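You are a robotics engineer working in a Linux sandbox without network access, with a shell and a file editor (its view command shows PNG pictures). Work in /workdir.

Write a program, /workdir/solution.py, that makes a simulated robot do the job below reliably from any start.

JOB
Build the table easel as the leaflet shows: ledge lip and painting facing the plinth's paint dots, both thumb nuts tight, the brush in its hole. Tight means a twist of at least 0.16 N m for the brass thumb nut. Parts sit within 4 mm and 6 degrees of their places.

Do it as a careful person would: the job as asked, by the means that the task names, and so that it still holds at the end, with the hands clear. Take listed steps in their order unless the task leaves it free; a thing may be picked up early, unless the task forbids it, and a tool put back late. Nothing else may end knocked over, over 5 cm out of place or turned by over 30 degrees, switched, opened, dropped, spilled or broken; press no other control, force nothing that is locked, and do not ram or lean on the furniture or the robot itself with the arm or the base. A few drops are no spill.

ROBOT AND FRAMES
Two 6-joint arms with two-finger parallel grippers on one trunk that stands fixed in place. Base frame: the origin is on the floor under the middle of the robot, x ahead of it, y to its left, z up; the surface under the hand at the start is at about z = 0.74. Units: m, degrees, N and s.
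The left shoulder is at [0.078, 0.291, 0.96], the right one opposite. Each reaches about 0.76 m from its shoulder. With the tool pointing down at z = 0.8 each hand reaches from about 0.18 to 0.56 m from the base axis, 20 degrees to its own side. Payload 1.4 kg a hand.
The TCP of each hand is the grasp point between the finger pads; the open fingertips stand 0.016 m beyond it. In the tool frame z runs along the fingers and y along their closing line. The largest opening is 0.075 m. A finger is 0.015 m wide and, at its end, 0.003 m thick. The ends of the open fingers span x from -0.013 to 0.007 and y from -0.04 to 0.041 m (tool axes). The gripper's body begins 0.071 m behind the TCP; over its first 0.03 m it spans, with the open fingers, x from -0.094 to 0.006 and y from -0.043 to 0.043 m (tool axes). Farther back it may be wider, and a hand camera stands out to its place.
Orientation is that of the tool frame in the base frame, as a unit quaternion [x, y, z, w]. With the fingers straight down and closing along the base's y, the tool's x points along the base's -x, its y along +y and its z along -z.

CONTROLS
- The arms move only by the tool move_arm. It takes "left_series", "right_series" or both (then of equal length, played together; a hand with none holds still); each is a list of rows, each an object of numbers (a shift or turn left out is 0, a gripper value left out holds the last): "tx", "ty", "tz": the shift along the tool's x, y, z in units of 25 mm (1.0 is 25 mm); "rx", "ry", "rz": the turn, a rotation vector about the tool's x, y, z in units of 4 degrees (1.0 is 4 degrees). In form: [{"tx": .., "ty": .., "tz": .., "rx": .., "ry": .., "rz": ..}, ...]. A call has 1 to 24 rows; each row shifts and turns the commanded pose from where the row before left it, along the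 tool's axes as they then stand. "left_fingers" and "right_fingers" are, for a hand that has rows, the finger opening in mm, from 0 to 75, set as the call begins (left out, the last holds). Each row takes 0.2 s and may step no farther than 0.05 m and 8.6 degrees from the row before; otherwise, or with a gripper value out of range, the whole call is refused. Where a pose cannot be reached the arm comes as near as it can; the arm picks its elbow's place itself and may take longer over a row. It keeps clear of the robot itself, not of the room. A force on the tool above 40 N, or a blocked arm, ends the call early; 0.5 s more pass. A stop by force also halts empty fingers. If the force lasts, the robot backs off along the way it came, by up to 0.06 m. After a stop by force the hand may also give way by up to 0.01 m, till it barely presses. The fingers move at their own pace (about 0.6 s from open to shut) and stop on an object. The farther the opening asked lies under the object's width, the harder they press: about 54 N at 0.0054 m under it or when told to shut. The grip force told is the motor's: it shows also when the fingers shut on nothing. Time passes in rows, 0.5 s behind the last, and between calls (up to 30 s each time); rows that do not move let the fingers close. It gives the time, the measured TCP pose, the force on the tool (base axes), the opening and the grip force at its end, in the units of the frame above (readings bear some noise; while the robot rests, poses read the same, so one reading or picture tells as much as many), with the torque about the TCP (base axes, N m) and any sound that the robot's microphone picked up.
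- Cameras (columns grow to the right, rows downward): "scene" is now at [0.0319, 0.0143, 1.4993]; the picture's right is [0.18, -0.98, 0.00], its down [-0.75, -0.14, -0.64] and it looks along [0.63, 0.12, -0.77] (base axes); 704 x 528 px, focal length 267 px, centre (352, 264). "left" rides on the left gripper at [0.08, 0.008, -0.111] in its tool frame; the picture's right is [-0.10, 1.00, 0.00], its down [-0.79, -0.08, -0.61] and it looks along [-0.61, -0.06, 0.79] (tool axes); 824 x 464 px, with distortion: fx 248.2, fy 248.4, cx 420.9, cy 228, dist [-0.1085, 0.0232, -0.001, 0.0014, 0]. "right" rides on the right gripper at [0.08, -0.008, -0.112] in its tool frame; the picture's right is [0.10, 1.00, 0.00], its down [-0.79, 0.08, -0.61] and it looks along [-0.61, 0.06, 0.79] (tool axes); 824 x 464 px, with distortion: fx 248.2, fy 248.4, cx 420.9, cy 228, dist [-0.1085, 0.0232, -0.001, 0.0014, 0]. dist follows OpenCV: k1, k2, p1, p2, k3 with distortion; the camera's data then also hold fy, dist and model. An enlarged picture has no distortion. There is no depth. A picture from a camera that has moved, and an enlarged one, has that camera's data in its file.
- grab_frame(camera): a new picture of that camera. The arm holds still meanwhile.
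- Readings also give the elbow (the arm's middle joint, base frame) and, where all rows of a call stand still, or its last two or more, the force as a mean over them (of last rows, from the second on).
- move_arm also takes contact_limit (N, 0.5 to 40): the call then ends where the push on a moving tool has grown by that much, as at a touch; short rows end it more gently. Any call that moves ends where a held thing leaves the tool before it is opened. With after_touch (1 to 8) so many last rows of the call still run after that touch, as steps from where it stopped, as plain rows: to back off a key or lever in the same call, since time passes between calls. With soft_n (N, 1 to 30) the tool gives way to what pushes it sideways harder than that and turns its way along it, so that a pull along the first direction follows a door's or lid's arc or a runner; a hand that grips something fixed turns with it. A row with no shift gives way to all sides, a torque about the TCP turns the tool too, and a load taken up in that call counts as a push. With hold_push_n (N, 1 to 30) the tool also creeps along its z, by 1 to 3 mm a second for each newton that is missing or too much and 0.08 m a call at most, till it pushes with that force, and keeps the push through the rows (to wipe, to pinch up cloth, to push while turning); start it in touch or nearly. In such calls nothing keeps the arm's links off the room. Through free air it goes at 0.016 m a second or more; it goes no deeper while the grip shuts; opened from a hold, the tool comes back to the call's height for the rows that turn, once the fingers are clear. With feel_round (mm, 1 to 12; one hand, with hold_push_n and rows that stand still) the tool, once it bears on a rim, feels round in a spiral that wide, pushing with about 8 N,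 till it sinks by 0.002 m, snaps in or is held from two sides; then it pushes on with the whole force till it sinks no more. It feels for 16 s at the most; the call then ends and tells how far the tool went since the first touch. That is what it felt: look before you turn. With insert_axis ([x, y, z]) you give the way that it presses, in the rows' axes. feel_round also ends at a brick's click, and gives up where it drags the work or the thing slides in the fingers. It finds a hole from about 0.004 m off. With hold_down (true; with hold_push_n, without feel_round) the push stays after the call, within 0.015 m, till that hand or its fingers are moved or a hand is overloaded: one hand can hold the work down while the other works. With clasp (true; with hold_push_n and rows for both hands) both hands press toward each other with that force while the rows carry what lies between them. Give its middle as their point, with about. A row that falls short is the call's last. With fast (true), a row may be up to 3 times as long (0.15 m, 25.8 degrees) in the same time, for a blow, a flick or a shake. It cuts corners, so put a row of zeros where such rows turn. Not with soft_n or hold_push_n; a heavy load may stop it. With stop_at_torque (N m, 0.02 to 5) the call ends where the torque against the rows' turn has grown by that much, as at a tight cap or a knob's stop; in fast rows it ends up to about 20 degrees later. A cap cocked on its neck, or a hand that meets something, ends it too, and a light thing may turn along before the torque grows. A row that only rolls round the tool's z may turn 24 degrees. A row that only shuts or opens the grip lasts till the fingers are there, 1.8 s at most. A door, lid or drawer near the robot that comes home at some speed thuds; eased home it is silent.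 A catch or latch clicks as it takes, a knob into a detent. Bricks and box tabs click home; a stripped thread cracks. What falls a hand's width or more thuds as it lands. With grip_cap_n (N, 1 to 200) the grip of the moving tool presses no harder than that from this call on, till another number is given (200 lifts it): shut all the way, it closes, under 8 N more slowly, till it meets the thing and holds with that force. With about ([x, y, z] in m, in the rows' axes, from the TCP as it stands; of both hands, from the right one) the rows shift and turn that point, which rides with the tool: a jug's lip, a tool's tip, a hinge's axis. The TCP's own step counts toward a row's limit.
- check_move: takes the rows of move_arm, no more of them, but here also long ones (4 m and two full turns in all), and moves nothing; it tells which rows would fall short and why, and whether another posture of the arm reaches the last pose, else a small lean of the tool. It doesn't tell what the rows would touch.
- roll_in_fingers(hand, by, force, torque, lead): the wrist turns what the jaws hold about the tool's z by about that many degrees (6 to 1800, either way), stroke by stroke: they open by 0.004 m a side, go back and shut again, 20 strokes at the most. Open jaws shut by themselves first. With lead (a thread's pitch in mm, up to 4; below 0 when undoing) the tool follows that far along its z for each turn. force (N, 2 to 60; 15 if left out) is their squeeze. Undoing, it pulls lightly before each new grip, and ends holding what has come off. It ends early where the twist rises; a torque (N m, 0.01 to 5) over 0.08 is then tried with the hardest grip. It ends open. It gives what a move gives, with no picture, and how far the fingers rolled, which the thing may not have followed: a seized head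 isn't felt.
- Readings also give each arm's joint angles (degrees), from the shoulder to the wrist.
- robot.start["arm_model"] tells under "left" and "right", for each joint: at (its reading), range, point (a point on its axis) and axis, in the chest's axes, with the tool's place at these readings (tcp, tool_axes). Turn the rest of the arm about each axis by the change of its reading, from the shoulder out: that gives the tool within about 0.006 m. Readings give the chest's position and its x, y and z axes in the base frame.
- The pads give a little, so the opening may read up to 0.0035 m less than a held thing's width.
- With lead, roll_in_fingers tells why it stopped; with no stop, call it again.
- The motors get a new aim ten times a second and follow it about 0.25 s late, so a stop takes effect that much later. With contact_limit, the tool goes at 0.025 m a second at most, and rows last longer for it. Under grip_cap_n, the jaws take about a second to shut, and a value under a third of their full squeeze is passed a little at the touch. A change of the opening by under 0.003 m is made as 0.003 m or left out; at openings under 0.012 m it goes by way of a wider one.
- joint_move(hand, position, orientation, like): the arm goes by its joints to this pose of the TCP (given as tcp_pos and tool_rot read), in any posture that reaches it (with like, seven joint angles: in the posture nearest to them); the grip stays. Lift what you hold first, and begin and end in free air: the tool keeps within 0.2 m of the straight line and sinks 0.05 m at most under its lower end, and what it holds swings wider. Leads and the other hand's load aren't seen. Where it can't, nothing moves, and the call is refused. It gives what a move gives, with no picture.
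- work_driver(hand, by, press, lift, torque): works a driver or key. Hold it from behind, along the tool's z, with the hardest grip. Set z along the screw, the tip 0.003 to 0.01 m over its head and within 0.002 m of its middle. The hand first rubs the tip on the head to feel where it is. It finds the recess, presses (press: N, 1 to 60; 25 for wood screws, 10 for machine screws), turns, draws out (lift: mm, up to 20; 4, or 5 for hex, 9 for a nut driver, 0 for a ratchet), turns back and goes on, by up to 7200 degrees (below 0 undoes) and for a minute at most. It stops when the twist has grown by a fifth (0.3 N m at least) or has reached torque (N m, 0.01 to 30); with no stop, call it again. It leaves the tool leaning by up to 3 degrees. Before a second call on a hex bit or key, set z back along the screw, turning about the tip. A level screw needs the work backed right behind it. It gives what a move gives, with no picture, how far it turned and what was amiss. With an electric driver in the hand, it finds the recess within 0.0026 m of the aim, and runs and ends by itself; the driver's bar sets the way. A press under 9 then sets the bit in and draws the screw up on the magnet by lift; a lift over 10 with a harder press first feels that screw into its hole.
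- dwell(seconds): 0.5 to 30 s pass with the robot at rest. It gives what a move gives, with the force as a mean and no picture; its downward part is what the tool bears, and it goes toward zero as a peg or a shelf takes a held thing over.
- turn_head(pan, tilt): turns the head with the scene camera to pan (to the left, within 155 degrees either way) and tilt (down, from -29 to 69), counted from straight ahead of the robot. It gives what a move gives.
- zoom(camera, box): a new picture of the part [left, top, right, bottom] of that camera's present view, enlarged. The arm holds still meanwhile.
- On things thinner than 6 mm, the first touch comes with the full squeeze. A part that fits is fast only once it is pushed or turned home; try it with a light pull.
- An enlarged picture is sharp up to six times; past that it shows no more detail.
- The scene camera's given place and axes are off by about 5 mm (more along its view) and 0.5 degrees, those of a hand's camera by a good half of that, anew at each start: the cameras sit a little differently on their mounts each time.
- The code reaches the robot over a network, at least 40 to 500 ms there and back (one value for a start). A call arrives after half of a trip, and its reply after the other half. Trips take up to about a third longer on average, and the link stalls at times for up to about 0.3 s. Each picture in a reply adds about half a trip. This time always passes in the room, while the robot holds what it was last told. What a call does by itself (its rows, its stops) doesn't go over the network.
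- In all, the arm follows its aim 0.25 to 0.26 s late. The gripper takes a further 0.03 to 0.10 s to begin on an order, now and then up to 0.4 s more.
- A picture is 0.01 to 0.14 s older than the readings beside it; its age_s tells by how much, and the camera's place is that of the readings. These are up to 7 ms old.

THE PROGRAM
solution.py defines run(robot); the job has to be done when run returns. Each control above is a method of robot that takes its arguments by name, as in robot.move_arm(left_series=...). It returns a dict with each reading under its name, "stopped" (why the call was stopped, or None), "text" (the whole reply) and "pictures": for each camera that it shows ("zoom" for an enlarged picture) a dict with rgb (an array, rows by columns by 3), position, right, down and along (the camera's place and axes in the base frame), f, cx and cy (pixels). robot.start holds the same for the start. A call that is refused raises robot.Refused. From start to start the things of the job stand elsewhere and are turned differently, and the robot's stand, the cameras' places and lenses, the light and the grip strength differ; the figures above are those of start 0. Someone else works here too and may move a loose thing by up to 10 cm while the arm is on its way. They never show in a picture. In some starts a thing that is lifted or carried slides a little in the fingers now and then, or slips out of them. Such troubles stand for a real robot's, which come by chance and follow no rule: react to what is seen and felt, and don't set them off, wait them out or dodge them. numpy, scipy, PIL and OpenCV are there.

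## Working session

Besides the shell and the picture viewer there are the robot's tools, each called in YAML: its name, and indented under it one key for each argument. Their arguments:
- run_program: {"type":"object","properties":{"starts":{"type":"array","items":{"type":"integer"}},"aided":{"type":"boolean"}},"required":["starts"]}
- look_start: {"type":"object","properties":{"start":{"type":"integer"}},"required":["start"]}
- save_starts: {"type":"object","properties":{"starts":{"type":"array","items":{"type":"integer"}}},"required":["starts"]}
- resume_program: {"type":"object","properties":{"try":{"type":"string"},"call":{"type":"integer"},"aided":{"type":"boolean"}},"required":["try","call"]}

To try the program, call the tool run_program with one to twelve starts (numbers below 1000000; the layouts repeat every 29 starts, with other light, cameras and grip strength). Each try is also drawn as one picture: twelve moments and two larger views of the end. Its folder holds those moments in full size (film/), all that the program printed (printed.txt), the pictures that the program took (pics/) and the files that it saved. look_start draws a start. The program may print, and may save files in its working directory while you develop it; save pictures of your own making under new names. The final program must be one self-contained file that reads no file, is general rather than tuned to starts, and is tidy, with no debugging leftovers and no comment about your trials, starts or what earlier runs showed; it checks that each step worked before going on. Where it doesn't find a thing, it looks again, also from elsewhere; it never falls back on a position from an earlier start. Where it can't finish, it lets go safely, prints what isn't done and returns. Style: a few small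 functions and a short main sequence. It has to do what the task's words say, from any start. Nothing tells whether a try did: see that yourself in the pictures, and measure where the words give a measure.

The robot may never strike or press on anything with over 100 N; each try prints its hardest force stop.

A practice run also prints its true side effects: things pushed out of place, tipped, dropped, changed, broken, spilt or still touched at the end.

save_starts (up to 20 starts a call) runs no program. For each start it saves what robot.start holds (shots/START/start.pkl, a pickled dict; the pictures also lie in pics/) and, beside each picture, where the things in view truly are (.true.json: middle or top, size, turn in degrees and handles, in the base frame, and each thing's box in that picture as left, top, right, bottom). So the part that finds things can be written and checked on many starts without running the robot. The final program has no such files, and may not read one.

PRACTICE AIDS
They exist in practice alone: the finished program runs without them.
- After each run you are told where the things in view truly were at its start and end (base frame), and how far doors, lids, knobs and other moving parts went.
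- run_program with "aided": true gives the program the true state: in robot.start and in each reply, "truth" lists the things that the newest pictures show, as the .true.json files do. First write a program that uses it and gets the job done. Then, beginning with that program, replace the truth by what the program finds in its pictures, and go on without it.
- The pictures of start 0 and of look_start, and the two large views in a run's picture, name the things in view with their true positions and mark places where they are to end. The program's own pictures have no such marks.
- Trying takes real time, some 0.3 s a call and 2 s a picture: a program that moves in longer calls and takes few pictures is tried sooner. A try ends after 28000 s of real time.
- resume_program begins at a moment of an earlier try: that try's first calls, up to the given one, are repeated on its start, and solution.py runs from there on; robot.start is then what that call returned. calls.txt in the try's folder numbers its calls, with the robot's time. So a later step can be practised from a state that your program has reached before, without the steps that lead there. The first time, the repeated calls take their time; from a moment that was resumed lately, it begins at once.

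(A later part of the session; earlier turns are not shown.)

```bash
cd /workdir; sed -n 520,1090p solution.py
```

```text
        self.put(self.pose(), np.zeros(6))
        self.known, self.seat = False, None

    def loosen(self, sigma):
        belief.fade(self.slots, 1, spread(sigma, self.base))


def sight_test(view, camera, shape, bodies):
    """A test of whether points of the shape are in the picture and clear of the bodies (shapes with poses)."""
    camera = camera.pose()

    def in_sight(T, points, own=True):
        clear = view.holds(view.pixels(apply(T, points))) & (apply(T, points)[:, 2] > 10)
        for other, place, grow in [(shape, camera @ T, -0.3)] * own + bodies:
            there = inv(place) @ camera
            clear[clear] = ~other.hides(there[:3, 3], apply(there @ T, points[clear]), grow)
        return clear
    return in_sight


def guesses(view, shape, rest, centre, reach, bodies):
    """Likely poses, with scores, of a shape that lies as in rest but anywhere within reach of centre."""
    to_camera, radius = inv(view.camera.pose()), norm(shape.high - shape.low) / 2
    spots, colours = apply(rest, shape.spots[:, 0]), shape.spot_colours
    upward = np.flatnonzero(shape.spots[:, 1] @ rest[2, :3] > -0.5)
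    tops = upward[shape.spots[upward, 1] @ rest[2, :3] > min(0.7, (shape.spots[:, 1] @ rest[2, :3]).max() - 0.1)]
    main, key = np.bincount(colours[tops]).argmax(), colours[tops].min()
    keys = upward[colours[upward] == key]
    keys = keys[spots[keys, 2] > np.sort(spots[keys, 2])[-6:][0] - 1]
    grid = np.stack(np.meshgrid(*[np.arange(-reach, reach, 2.0) + c for c in centre[:2]], spots[keys, 2].mean()), -1)
    grid = grid[grid[..., 0] > belief.table_front]
    grid = grid[view.sample(view.pixels(apply(to_camera, grid)), key + 2) > 0.3]
    around = view.pixels(apply(to_camera, grid[:, None] + level(circle(0, 0, 12 if key != main else 7, 8), 0)))
    edgy = np.hypot(view.sample(around, 0, 1), view.sample(around, 1, 1)).max(1) > 0.4
    grid = rng.permutation(grid[edgy & (view.sample(around, main + 2).mean(1) > 0.25)])[:3000]
    grid = grid[sight_test(view, view.camera, shape, bodies)(to_camera, grid, False)]
    if not len(grid):
        return []
    count = min(len(grid) * int(radius / 2), 20000)
    poses = (shift(*np.resize(grid, (count, 3)).T[:2]) @ turn('z', rng.uniform(0, 360, count))
             @ shift(*-spots[rng.choice(keys, count)].T[:2]) @ rest)
    edges = shape.edges[(shape.edges[:, 2:4] @ rest[2, :3]).max(1) > -0.5]
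    edges = some(edges[showing(edges, to_camera @ some(poses, 6)).any(0)], 48)
    chosen = np.concatenate([some(upward[colours[upward] == c], 12) for c in set(colours[upward])])
    coarse = np.log2(view.focal[0] / np.median(apply(to_camera, grid)[:, 2]) * min(radius / 6, 6))
    for stage, step in enumerate((9, 4.5, 2, 0)):
        blur = int(np.clip(coarse - 0.6 * stage + 0.5, 0, 5))
        scores = view.colour_score(shape.spots[chosen], colours[chosen], to_camera @ poses, max(blur - 2, 0))
        poses, scores = (a[np.argsort(-scores)[:1500]] for a in (poses, scores))
        scores = 0.5 * scores + view.edge_score(edges, to_camera @ poses, blur) - taken(view, shape, poses, bodies)
        order = np.argsort(-scores)
        cells = np.c_[poses[order, :2, 3] / max(8, radius / 4), poses[order, :2, :2].reshape(-1, 4) * 2].round()
        best = order[np.sort(np.unique(cells, axis=0, return_index=True)[1])[:20 - 5 * stage]]
        if not step:
            return list(zip(scores[best], poses[best]))
        poses = np.repeat(poses[best], 60, 0)
        jitter = rng.normal(0, step, (len(poses), 4)) * [1, 1, 0.5, min(60 / radius, 2)] * rng.random((len(poses), 1))
        poses[:, :3, :3] = (turn('z', jitter[:, 3]) @ poses)[:, :3, :3]
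        poses[:, :3, 3] += jitter[:, :3]


def taken(view, shape, poses, bodies):
    """How likely what the picture shows at each pose belongs to a thing that is known already."""
    eye, filled = view.camera.pose()[:3, 3], np.zeros(len(poses))
    for other, T, _ in bodies:
        near = norm(poses[:, :3, 3] - T[:3, 3], axis=1) < norm(other.high) + 40
        if other in CLAIMS and near.any():
            points = apply(poses[near], 0.7 * some(shape.edges, 9)[:, 0]).reshape(-1, 3)
            points += 30 * (points - eye) / norm(points - eye, axis=1, keepdims=True)
            covered = other.hides(apply(inv(T), eye[None])[0], apply(inv(T), points), 1)
            filled[near] += CLAIMS[other] * (covered.reshape(-1, 9).mean(1) > 0.7)
    return filled


def sighting(view, thing, T, covariance, bodies):
    """Fits the thing near T, a pose in the camera. Gives a score from 0 to 1, the pose and its noise."""
    shape, in_sight = thing.shape, sight_test(view, view.camera, thing.shape, bodies)
    seen, noise, score = fit(view, shape, T, covariance, in_sight)
    shown = in_sight(seen, shape.spots[:, 0]) & facing(shape.spots[:, 0], shape.spots[:, 1], seen)
    if shown.sum() > 3:
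        score = 0.75 * score + 0.25 * view.colour_score(shape.spots[shown], shape.spot_colours[shown], seen)
    for patch in shape.plain:
        shown, eye = patch[in_sight(seen, patch)], inv(seen)[:3, 3]
        if len(shown) > 15 and eye @ patch.mean(0) > 0.5 * norm(eye) * norm(patch.mean(0)):
            score -= 0.3 * ramp(view.unevenness(apply(seen, shown)), 0.25, 0.45)
    size = norm(shape.high - shape.low)
    ray = np.r_[inv(seen)[:3, 3], 0, 0, 0] * (0.002 + 0.1 / size)
    return score, seen, noise + np.outer(ray, ray) + spread([0.1] * 3 + [0.03 + 12 / size] * 3)


def heading_of(T, rest):
    """By how much the rest is turned about the vertical to match T."""
    if lean(rest) % 180 < 1:
        return yaw(T @ inv(rest))
    return np.degrees(np.arctan2(T[1, 2], T[0, 2]) - np.arctan2(rest[1, 2], rest[0, 2]))


def grounded(shape, T, eye, bodies):
    """The pose T, moved along the line of sight till the shape rests on the table or on what stands there."""
    below = [(other, P) for other, P, _ in bodies if other in SHAPES.values()]
    if shape is SHAPES['plinth'] or not any(other in BOARDS for other, _ in below):
        return T
    low, high = np.sort(apply(T, shape.corners)[:, 2])[[0, -1]]
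    levels = TABLE + np.arange(0, 9 if high - low > 80 else 47, 2)
    poses = shift(*np.outer(T[:3, 3] - eye, (levels - low) / (T[2, 3] - eye[2]))) @ T
    middle, half = (shape.high + shape.low) / 2, (shape.high - shape.low) / 2
    soles = apply(poses, middle + (some(shape.points, 150) - middle) * np.maximum(1 - 9 / half, 0))
    soles[..., 2] = levels[:, None] + 1
    free = np.all([other.distance(apply(inv(P), soles)).min(1) > 0 for other, P in below], 0)
    return poses[free.argmax() if free.any() else -1]


def search(thing, views, centre, reach, bodies, enough=0.55):
    """Looks for the thing within reach of centre, and puts it where it matches best. Gives the score."""
    def laid(T, view, rest):
        T = shift(*T[:3, 3]) @ turn('z', heading_of(T, rest)) @ shift(*-rest[:3, 3]) @ rest
        eye = view.camera.pose()[:3, 3]
        return grounded(shape, shift(*(T[:3, 3] - eye) * (rest[2, 3] - T[2, 3]) / (T[2, 3] - eye[2])) @ T, eye, bodies)

    def match(T, view, rest):
        camera, T = view.camera.pose(), laid(T, view, rest)
        depth = 0.012 * np.r_[(inv(T) @ camera)[:3, 3], 0, 0, 0]
        doubt = spread([4, 4, 4, tip, tip, 3], T) + np.outer(depth, depth)
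        score, seen, noise = sighting(view, thing, inv(camera) @ T, doubt, bodies)
        edges = shape.edges[showing(shape.edges, seen)]
        shown = sight_test(view, view.camera, shape, bodies)(seen, edges[:, 0], False).mean()
        whole = view.holds(view.pixels(apply(seen, edges[:, 0]))).all()
        score *= min(1, 0.6 + 0.6 * shown) * (0.8 + 0.2 * whole) * (taken(view, shape, camera @ seen[None], bodies)[0] < 1)
        return score, camera @ seen, view, rest, noise

    shape, (drop, tip) = thing.shape, WOBBLE.get(thing.kind, (5, 5))
    rests = [shift(z=TABLE + height) @ way for way, height in RESTS[thing.kind]]
    found = [(*guess, view, rest) for view in views for rest in rests
             for guess in guesses(view, shape, rest, centre, reach, bodies)]
    matches = [match(*guess[1:]) for guess in sorted(found, key=lambda guess: -guess[0])[:4 + 2 * len(rests)]]
    if not matches:
        return 0
    _, T, view, rest, _ = max(matches, key=lambda m: m[0])
    matches += [match(T @ twin, view, rest) for twin in TWINS.get(thing.kind, [])]
    score, T, view, rest, noise = max(matches, key=lambda m: m[0])
    if score > enough:
        spin = 0 if thing.kind in ROUND and lean(rest) < 1 else 10
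        thing.put(laid(T, view, rest), [30, 30, drop, tip, tip, spin])
        belief.update(view.camera, thing, inv(view.camera.pose()) @ T, noise, view.camera.slots)
    return score


ON_SIDE = turn('x', 90)
RESTS = {'plinth': [(UP, 26)], 'canvas': [(UP, 58)], 'brush': [(ON_SIDE, 8), (UP, 75.5)], 'ledge': [(UP, 24)],
         'clamp bar': [(UP, 24)], 'rail': [(UP, 21)], 'upright': [(ON_SIDE, 24)], 'spacer': [(UP, 16), (ON_SIDE, 19)],
         'nut': [(UP, 10), (turn('x', 50), 14), (ON_SIDE, 16)]}
WOBBLE = {'plinth': (0.01, 0.01), 'canvas': (1, 1), 'brush': (2, 1), 'spacer': (4, 10), 'nut': (4, 12), 'upright': (2, 0.7)}
TWINS = {'upright': [shift(z=-26) @ turn('y', 180), UP], 'ledge': [turn('z', 180), shift(-21) @ turn('z', 180)]}
OVERTURNED = {'nut': (shift(z=2) @ turn('x', 180), 0.07), 'clamp bar': (turn('x', 180), 0.09)}  # with a bonus on the score
ROUND, BOARDS = ('nut', 'brush'), [SHAPES['bar board'], SHAPES['upright board']]
SUPPORTS = BOARDS + [SHAPES['room'], SHAPES['plinth']]
CLAIMS = {SHAPES[kind]: 0.2 if kind == 'plinth' else 1 for kind in RESTS}


# ---------------------------------------------------------------- arms

LIMITS = np.array([[-148, -88, 2, -88, 2, -118], [80, 118, 175, 88, 178, 118]], float)  # the first keeps off the trunk
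UPPER_ARM, FOREARM, WRIST, HAND = 264.0, np.array([-60.0, 0, 245]), 74.0, np.array([44, 0, 166.4])
STIFFNESS = np.array([80, 80, 80, 10, 10, 10]) * 1000 * np.radians(1) ** 2
LAG = np.array([0.35, 0.65, 0.6, 0.6, 0.3, 0.35])  # how far friction holds a moving joint behind its aim
ROW_UNITS = np.array([25] * 3 + [4] * 3)
WRIST_SHIFT = np.array([[4.2, 0, -0.77], [0, 2.9, 0], [0, -0.77, 0]])  # what the arm makes up for a degree's wrist error


def frames(side, q):
    """Upper arm, forearm, wrist and tool at joint angles q, seen from the shoulder."""
    upper = turn('z', side * q[..., 0]) @ shift(20) @ turn('y', q[..., 1])
    fore = upper @ shift(z=UPPER_ARM) @ turn('y', q[..., 2])
    wrist = fore @ shift(*FOREARM) @ turn('y', q[..., 3])
    hand = wrist @ shift(z=WRIST) @ turn('x', side * (q[..., 4] - 90)) @ turn('z', side * q[..., 5])
    return [upper, fore, wrist, hand @ shift(*HAND)]


def joint_angles(side, T):
    """The joint angles for tool poses T, seen from the shoulder. Out of reach, the elbow's angle is too small."""
    x, y, z = np.moveaxis(T[..., :3, 3] - T[..., :3, :3] @ HAND, -1, 0)
    azimuth, fore, bend = np.arctan2(y, x), norm(FOREARM), np.arctan2(-FOREARM[0], FOREARM[2])
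    M = turn('z', -np.degrees(azimuth)) @ T
    pitch = np.arctan2(M[..., 0, 2], M[..., 2, 2]) % (2 * np.pi)
    r, z = np.hypot(x, y) - 20 - WRIST * np.sin(pitch), z - WRIST * np.cos(pitch)
    stretch = (r * r + z * z - UPPER_ARM ** 2 - fore ** 2) / (2 * UPPER_ARM * fore)
    elbow = np.arccos(np.clip(stretch, -1, 1))
    shoulder = np.arctan2(r, z) - np.arctan2(fore * np.sin(elbow), UPPER_ARM + fore * np.cos(elbow))
    swing, roll = -np.arcsin(np.clip(M[..., 1, 2], -1, 1)), np.arctan2(M[..., 1, 0], M[..., 1, 1])
    return np.degrees(np.stack([side * azimuth, shoulder, elbow + bend, pitch - shoulder - elbow - bend,
                                side * swing + np.pi / 2, side * roll], -1))


def leanings(q):
    """The sines of the angles by which upper arm, forearm and wrist lean forward."""
    return np.sin(np.radians(np.cumsum(q[..., 1:4], -1) - [0, 14, 0]))


def margin(q):
    """How many degrees the joints keep from their ends, and the arm from being stretched out, folded up,
    or having its wrist over the shoulder."""
    ahead = 20 + leanings(q) @ [UPPER_ARM, norm(FOREARM), WRIST]
    return np.min([np.minimum(q - LIMITS[0], LIMITS[1] - q).min(-1), q[..., 2] - 28,
                   158 - q[..., 2] - 0.45 * q[..., 3], (ahead - 65) / 3], 0)


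def weight_on_joints(q):
    upper, fore, hand = np.moveaxis(leanings(q), -1, 0)
    wrist = hand * (0.08 + 0.065 * np.sin(np.radians(q[..., 4])))
    return np.stack([0 * wrist, wrist + 0.45 * fore + 0.87 * upper, wrist + 0.45 * fore, wrist, 0 * wrist, 0 * wrist], -1)


def joint_response(side, q):
    """How many degrees the joints turn for each mm that the tool is shifted, damped near the stretched arm."""
    upper, fore, wrist, tool = frames(side, q)
    hinges = np.stack([upper * 0 + UP, upper, fore, wrist] + [tool @ shift(*-HAND)] * 2, -3)
    axes = np.stack([side * hinges[..., 0, :3, 2], upper[..., :3, 1], fore[..., :3, 1], wrist[..., :3, 1],
                     side * wrist[..., :3, 0], side * tool[..., :3, 2]], -2)
    moves = np.concatenate([np.cross(axes, tool[..., None, :3, 3] - hinges[..., :3, 3]) / 1000, axes], -1)
    return np.degrees(np.linalg.solve(moves @ np.swapaxes(moves, -1, -2) + 0.018 ** 2 * np.eye(6), moves[..., :3])) / 1000


def camera_pose(picture):
    axes = np.transpose([picture['right'], picture['down'], picture['along']])
    return pose(np.multiply(picture['position'], 1000), Rotation.from_matrix(axes))


class Arm:
    """An arm whose true pose differs from its readings by errors that the belief learns."""

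    def __init__(self, robot, name):
        self.robot, self.name, self.side = robot, name, 1 if name == 'right' else -1
        self.shoulder, self.slots = shift(60, -300 * self.side, 960), belief.claim(24)
        self.reply, self.held, self.opening = robot.start, None, 75
        self.droop = self.free_droop = np.zeros(6)
        self.aim = self.reading()
        self.q = joint_angles(self.side, self.aim)
        self.mount = inv(self.shoulder @ self.aim) @ camera_pose(robot.start['pictures'][name])
        self.camera = Thing(name)
        self.forget()

    def forget(self):
        shoulder, joints, sag, offset, passing = [2] * 3 + [0.6] * 3, [0.4] * 3 + [4, 2, 2.5], [0.7] * 3, [2] * 3, [0.12] * 6
        belief.fade(self.slots, 0, np.diag(np.square(shoulder + joints + sag + offset + passing)))
        self.camera.put(self.pose() @ self.mount, [2.5, 2.5, 4, 0.3, 0.3, 0.3], self)

    def reading(self):
        place, quaternion = self.reply[self.name + '_tcp_pos'], self.reply[self.name + '_tool_rot']
        return inv(self.shoulder) @ pose(np.multiply(place, 1000), Rotation.from_quat(quaternion))

    def width(self):
        return self.reply[self.name + '_width'] * 1000

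    def torque(self):
        """The twist about the vertical with which the tool is held back when it turns clockwise."""
        return self.reply[self.name + '_moment'][2]

    def _errors(self, q, state=None):
        """The shoulder's true pose, the errors of the joints, and the shift of the tool that is part of them."""
< truncated lines 260-298 >
...side, self.reading())
        keep = np.exp(-norm(q - self.q) / 40)
        belief.fade(self.slots[18:], keep, np.eye(6) * 0.12 ** 2 * (1 - keep ** 2))
        self.q = q

    def call(self, aim, rows, **options):
        self.note(self.robot.move_arm(**{self.name + '_series': rows}, **options))
        stop = self.reply['stopped']
        if not stop and norm((self.reading() - aim)[:3, 3]) > 15:
            stop = next((key for key in self.reply if 'out of reach' in key or 'leant' in key), None)
        self.aim, self.droop = (self.reading(), np.zeros(6)) if stop else (aim, self.droop)
        if stop and 'torque grew' not in stop:
            raise (Trouble if self.reply['stopped'] else NoWay)(f'the {self.name} arm stopped: {stop}')

    def bends(self, path):
        """How many degrees the joints' errors change from step to step. They follow at about one degree a row."""
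        return abs(np.diff(self._errors(path)[1], axis=0)).max(1)

    def send(self, path, **options):
        """Aims the joints at each entry of path in turn."""
        aims, tools = [self.aim], frames(self.side, path)[-1]
        tools[:, :3, :3] = twist(self.droop)[:3, :3] @ tools[:, :3, :3]
        for aim, bend in zip(shift(*self.droop[:3]) @ tools, self.bends(np.vstack([self.q, path]))):
            move = untwist(inv(aims[-1]) @ aim)
            aims.extend(between(aims[-1], aim, int(max(norm(move[:3]) / 48, norm(move[3:]) / 8.3, bend)) + 1))
        for part in np.array_split(aims[1:], (len(aims) + 22) // 24):
            reached, rows = self.aim, []
            for aim in part:
                row = (untwist(inv(reached) @ aim) / ROW_UNITS).round(2)
                reached = reached @ twist(row * ROW_UNITS)
                rows.append(dict(zip(('tx', 'ty', 'tz', 'rx', 'ry', 'rz'), row.tolist())))
            self.call(reached, rows, **options)
            if self.reply['stopped']:
                break

    def trace(self, path, force=(0, 0, 0), tip=UP, **options):
        """Goes through the joint angles, aiming ahead by the friction and by the force that the tip is to exert."""
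        tips = (frames(self.side, path[:, None] + np.eye(7, 6, -1) * 0.01)[-1] @ tip)[..., :3, 3]
        give = ((tips[:, 1:] - tips[:, :1]) / 0.01 * np.reshape(force, (-1, 1, 3))).sum(-1) / STIFFNESS
        aims = path + give + LAG * np.tanh(np.diff(np.vstack([self.q, path]), axis=0) / 0.08)
        self.send(np.vstack([aims, aims[-1]]), **options)

    def follow(self, corners, step=36, **options):
        """Goes by straight lines in the joints, at most step mm a row, easing in and out."""
        corners = np.vstack([self.q, corners])
        fine = np.vstack([np.linspace(a, b, 200 // len(corners) + 2) for a, b in zip(corners, corners[1:])])
        tools = frames(self.side, fine)[-1]
        moves = untwist(inv(tools[:-1]) @ tools[1:])
        rows = np.max([norm(moves[:, :3], axis=1) / step, norm(moves[:, 3:], axis=1) / 7, self.bends(fine) / 0.85], 0)
        way = np.r_[0, np.cumsum(rows)]
        pace = np.r_[0.5, np.ones(int(way[-1])), 0.5]
        marks = np.cumsum(pace) / pace.sum() * way[-1]
        self.trace(np.transpose([np.interp(marks, way, joint) for joint in fine.T]), **options)

    def joints(self, poses):
        q, room = self.solve(poses)
        if room.min() < -2:
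            raise Trouble(f'out of reach of the {self.name} arm')
        return q

    def line(self, T, step=15, **options):
        """Goes straight to T."""
        self.follow(self.joints(between(self.pose(), T, 8)), step, **options)

    def travel(self, corners, step):
        """Goes through free air, and learns how far the arm comes to rest from its aim."""
        self.follow(corners, step)
        lack = (frames(self.side, corners[-1])[-1] - self.reading())[:3, 3]
        self.droop = self.free_droop = np.r_[np.clip(self.droop[:3] + 0.4 * lack, -10, 10), 0, 0, 0]

    def settle(self, T, within=0.9, weights=(1, 1, 0.3), tip=UP):
        """Comes down on T afresh till friction leaves the tip, a pose in the tool, close to its place."""
        def miss():
            return norm(((self.pose() - T) @ tip)[:3, 3] * weights)

        before, most = self.droop, np.repeat([7, 1.5], 3)
        for _ in range(5):
            if miss() < within:
                break
            self.trace(self.joints(shift(z=np.array([5.0, 10, 8, 5, 2, 0])) @ T))
            got = self.pose()
            lack = np.r_[(T - got)[:3, 3], untwist(T @ inv(got))[3:]]
            self.droop = np.clip(self.droop + 0.6 * lack, self.free_droop - most, self.free_droop + most)
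            if norm(lack[:3]) > 14 or norm(lack[3:]) > 2.2:
                break
        if miss() > within + 4:  # something is in the way
            self.droop = before

    def relax(self):
        """Stops pushing on whatever the tool touches."""
        self.trace(self.q[None])

    def fingers(self, opening, force=200.0):
        self.call(self.aim, [{}], grip_cap_n=force, **{self.name + '_fingers': float(opening)})
        self.opening = max(opening, self.width())

    def grips(self, width):
        return abs(self.width() - width) < 4


# ---------------------------------------------------------------- planning

def clearance(moving, fixed, enough=20.0):
    """For each of a row of placings, how far the moving bodies keep from the fixed ones."""
    def inside(shape, poses, other):
        middle, radius = (shape.low + shape.high) / 2, norm(shape.high - shape.low) / 2
        near = np.flatnonzero((gaps > -3) & (other.distance(apply(poses, middle[None])[:, 0]) < radius + enough))
        for rows in np.array_split(near, len(near) // 200 + 1):
            points = apply(poses[rows], shape.points)
            close = ((points > other.low - enough) & (points < other.high + enough)).all(-1)
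            np.minimum.at(gaps, rows[np.nonzero(close)[0]], other.distance(points[close]))

    gaps = np.full(len(moving[0][1]), enough)
    for other, T in fixed:
        for shape, poses in moving[::-1]:
            if shape is not LINKS[0] or other is SHAPES['room']:
                inside(shape, inv(T) @ poses, other)
                if other.spacing < 20:
                    inside(other, inv(poses) @ T, shape)
    return gaps


def route(arm, goal, fixed):
    """Corners, in joint angles, of a way to goal on which the arm and what it holds keep clear."""
    def gaps(q):
        bodies = arm.bodies(q)
        if arm.held:
            bodies.append((arm.held.shape, bodies[-1][1] @ inv(arm.pose()) @ arm.held.pose()))
        return clearance(bodies, fixed, 30.0)

    def wanted(q):
        return np.minimum(25, np.minimum(*[gap - 1 + 0.6 * abs(q - end).max(1) for gap, end in zip(at_ends, ends)]))

    def vias(end, other):
        """The end itself, and free places above it, nearer the robot, and round about."""
        raised, room = arm.solve(shift(*box((0, -70), [0], (25, 60, 110, 170, 240)).T) @ arm.links(end)[-1])
        swung = rng.normal([0, -0.5, -0.2, 0.3, 0, 0], [0.3, 0.4, 0.5, 0.5, 0.3, 0.3], (24, 6))
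        swung = end + np.linspace(5, 60, 24)[:, None] * swung + rng.uniform(0, 0.4, (24, 1)) * (other - end)
        q = np.vstack([raised[room > 3], np.clip(swung, LIMITS[0] + [8, 45, 45, 5, 12, 5], LIMITS[1] - 10)])
        return [tuple(joints) for joints in [end, *q[(gaps(q) > wanted(q)) & (margin(q) > 0)]]]

    @functools.cache
    def lack(a, b):
        q = np.linspace(a, b, int(abs(np.subtract(a, b)).max() / 2.5) + 2)
        if margin(q).min() < min(0, margin(ends).min()) - 3:
            return np.inf
        want, gap = wanted(q), gaps(q)
        return np.inf if (gap < np.minimum(1, want - 3)).any() else max(0, (want - gap).max())

    ends, best = np.array([arm.q, goal]), (14, None)
    at_ends = gaps(ends)
    ways = [(tuple(arm.q), a, b, tuple(goal)) for a, b in itertools.product(vias(*ends), vias(*ends[::-1]))]
    ways.sort(key=lambda way: norm(np.diff(way, axis=0) * [1, 1, 1, 0.7, 0.6, 0.25], axis=1).sum())
    for way in ways:
        legs = (way[:2], way[2:], way[1:3])
        if all(lack(*leg) < best[0] for leg in legs):
            best = max(lack(*leg) for leg in legs), way
        if best[0] < 0.5 or lack.cache_info().currsize > 250:
            break
    if best[1] is None:
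        raise NoWay(f'no free way for the {arm.name} arm')
    return np.array(best[1][1:])


class Fitting:
    """How a part goes in, at places and a height on the plinth. Above its seat it comes clear of everything at
    depth, and meets the rims of other things at the heights of the mouths.
    It may be left to slide the last part of the way."""

    def __init__(self, places, height, depth, mouths, slide, symmetry):
        self.seats, self.depth, self.mouths, self.slide = [shift(*p, height) for p in places], depth, mouths, slide
        self.turns = turn('z', np.arange(symmetry) * 360 / symmetry)


POSTS, MIDDLE = [(POST_X, POST_Y), (POST_X, -POST_Y)], [(POST_X, 0)]
FITTINGS = {'upright': Fitting(POSTS, 83, 20, {'plinth': 20}, 0, 4), 'spacer': Fitting(POSTS, 12, 186, {'upright': 160}, 110, 4),
            'ledge': Fitting(MIDDLE, 32, 162, {'upright': 136}, 100, 1), 'canvas': Fitting(MIDDLE, 82, 12, {'ledge': 8}, 0, 1),
            'clamp bar': Fitting(MIDDLE, 135, 58, {'upright': 33, 'canvas': 5}, 0, 2),
            'rail': Fitting(MIDDLE, 165, 26, {'upright': 26}, 0, 2), 'nut': Fitting(POSTS, 185, 9, {'rail': 9}, 0, 24),
            'brush': Fitting([BRUSH_HOLE], 47.5, 20, {'plinth': 20}, 0, 24)}


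def lying_with(kind, held):
    """The way a part is laid down, turned about its own axis so that a hand in that pose comes from above."""
    ways = RESTS[kind][0][0] @ FITTINGS[kind].turns
    return ways[(ways[:, 2, :3] @ held[..., :3, 2, None])[..., 0].round(6).argmin(-1)]


class Grasps:
    """The ways to hold a part: tool poses in its frame, with a cost each. Fingers that are set askew turn the part."""

    def __init__(self, kind, width, points, headings, tilts, skews=(0,), shies=(8,)):
        self.width, self.opening = width, min(75, width + 20)
        rows = list(itertools.product(enumerate(points), headings, tilts, shies))
        held = np.array([shift(*p) @ pointing(heading, tilt)[0] @ shift(z=-shy) for (_, p), heading, tilt, shy in rows])
        cost = np.array([0.3 * rank + abs(tilt) / 90 + 4 * (tilt < -70) + (shy - shies[0]) / 3
                         for (rank, _), _, tilt, shy in rows])
        fits = clearance([(hand_shape(self.opening), held)], [(SHAPES[kind], UP)]) > 4
        self.held, self.skew = np.tile(held[fits], (len(skews), 1, 1)), np.repeat(skews, fits.sum())
        self.taken, self.cost = self.held.copy(), np.tile(cost[fits], len(skews)) + abs(self.skew) / 6
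        self.taken[:, :3, :3] = (turn('z', self.skew) @ self.held)[:, :3, :3]
        if kind == 'spacer':  # either end may count as its top
            steep = lean(self.held) < 140
            self.taken = np.vstack([self.taken, turn('x', 180) @ self.taken[steep]])
            self.held, self.skew, self.cost = (np.concatenate([a, a[steep]]) for a in (self.held, self.skew, self.cost))
        lowest = apply(lying_with(kind, self.held) @ self.held, hand_shape(width).corners)[..., 2].min(1)
        self.undercut = np.maximum(0, apply(RESTS[kind][0][0], SHAPES[kind].corners)[:, 2].min() - lowest)


ALL_ROUND, SQUARE, ALONG = range(0, 360, 15), range(0, 360, 90), (-90, 90)
OFFSETS = (0, 15, -15, 30, -30)
GRASPS = {
    'upright': Grasps('upright', 16, [(0, 0, z) for z in (20, 35, 0, -20)], SQUARE, [-90, -75, *range(40, 101, 5)],
                      shies=(4, 11, 13.5)),
    'spacer': Grasps('spacer', 30, [(0, 0, 1), (0, 0, 5)], SQUARE, range(-70, 81, 5), (0, 15, -15, 30, -30)),
    'ledge': Grasps('ledge', 54, [(-10.6, y, 2) for y in OFFSETS], ALONG, range(-40, 51, 5)),
    'clamp bar': Grasps('clamp bar', 32, [(0, y, 1) for y in OFFSETS], ALONG, range(-40, 51, 5), shies=(8, 11)),
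    'rail': Grasps('rail', 24, [(0, y, 1) for y in OFFSETS], ALONG, range(-40, 51, 5), shies=(8, 12.5)),
    'canvas': Grasps('canvas', 12, [(0, y, 30) for y in (0, 20, -20, 40, -40)], ALONG, range(-40, 91, 10),
                     (0, 7, -7, 14, -14, 20, -20)),
    'nut': Grasps('nut', 28, [(0, 0, 2.5)], ALL_ROUND, range(-70, 71, 7), shies=(10, 13)),
    'brush': Grasps('brush', 11, [(0, 0, 10), (0, 0, -10)], ALL_ROUND, [-80, *range(20, 91, 10)], shies=(4, 11.5, 13.5)),
}


def backed_off(T, distance=45.0):
    """Tool poses drawn back and up."""
    way = [0, 0, 1] - T[..., :3, 2]
    return shift(*np.moveaxis(distance * way / norm(way, axis=-1, keepdims=True), -1, 0)) @ T


def strain(arm, stages, opening, fixed, wanted=True, spare=0):
    """The cost of standing at a series of stages, each a row of tool poses: infinite where the arm cannot."""
    solved = [arm.solve(T) for T in stages]
    room = np.min([room for _, room in solved], 0)
    cost = np.where((room > 2 + spare) & wanted, np.maximum(0, 12 - room) ** 2 / 60, np.inf)
    for q, _ in solved:
        left = np.isfinite(cost)
        moving = arm.bodies(q[left], opening)
        for body in fixed * bool(left.any()):
            wish = 5.0 if body[0] in SUPPORTS else 11.0
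            gaps = clearance(moving, [body], wish)
            cost[left] += np.where(gaps > 0.5 + spare, 1.7 * (1 - gaps / wish) ** 2, np.inf)
    return cost


def pick_costs(arm, kind, T, fixed):
    """For each grasp, the cost of taking up or setting down a part that lies at T."""
    grasps = GRASPS[kind]
    tools = T @ grasps.taken
    stages = [tools, backed_off(tools), backed_off(tools, 20), shift(z=35) @ tools]
    return grasps.cost + strain(arm, stages, grasps.opening, fixed)


def place_costs(arm, kind, seat, held, fixed, spare=0):
    """For each tool pose in the part, the best way to lower it to its seat: cost, turn and height of letting go."""
    fitting = FITTINGS[kind]
    tools, back = np.unique(products(fitting.turns, held).round(3) + 0, axis=0, return_inverse=True)
    cost, lowest, going = np.zeros(len(tools)), np.full(len(tools), np.inf), np.ones(len(tools), bool)
    for height in np.linspace(fitting.depth + 15, 0, int(fitting.depth / 12) + 3):
        here = strain(arm, [shift(z=height) @ seat @ tools], GRASPS[kind].width + 10, fixed, going, spare)
        going &= np.isfinite(here)
        cost[going], lowest[going] = np.maximum(cost, here)[going], height
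    cost = np.where(lowest <= fitting.slide, cost + lowest / 25 + 3 * (lowest > 78), np.inf)
    back = back.reshape(len(fitting.turns), -1)
    best = cost[back].argmin(0)
    chosen = back[best, np.arange(len(held))]
    return cost[chosen], fitting.turns[best], lowest[chosen]


# ---------------------------------------------------------------- looking

PARTS = ['canvas', 'brush', 'clamp bar', 'ledge', 'rail', 'upright', 'upright', 'spacer', 'spacer', 'nut', 'nut']
PARK = {'left': shift(280, 480, 1120) @ pointing(35, 65)[0], 'right': shift(300, -360, 1120) @ pointing(-10, 65)[0]}
```

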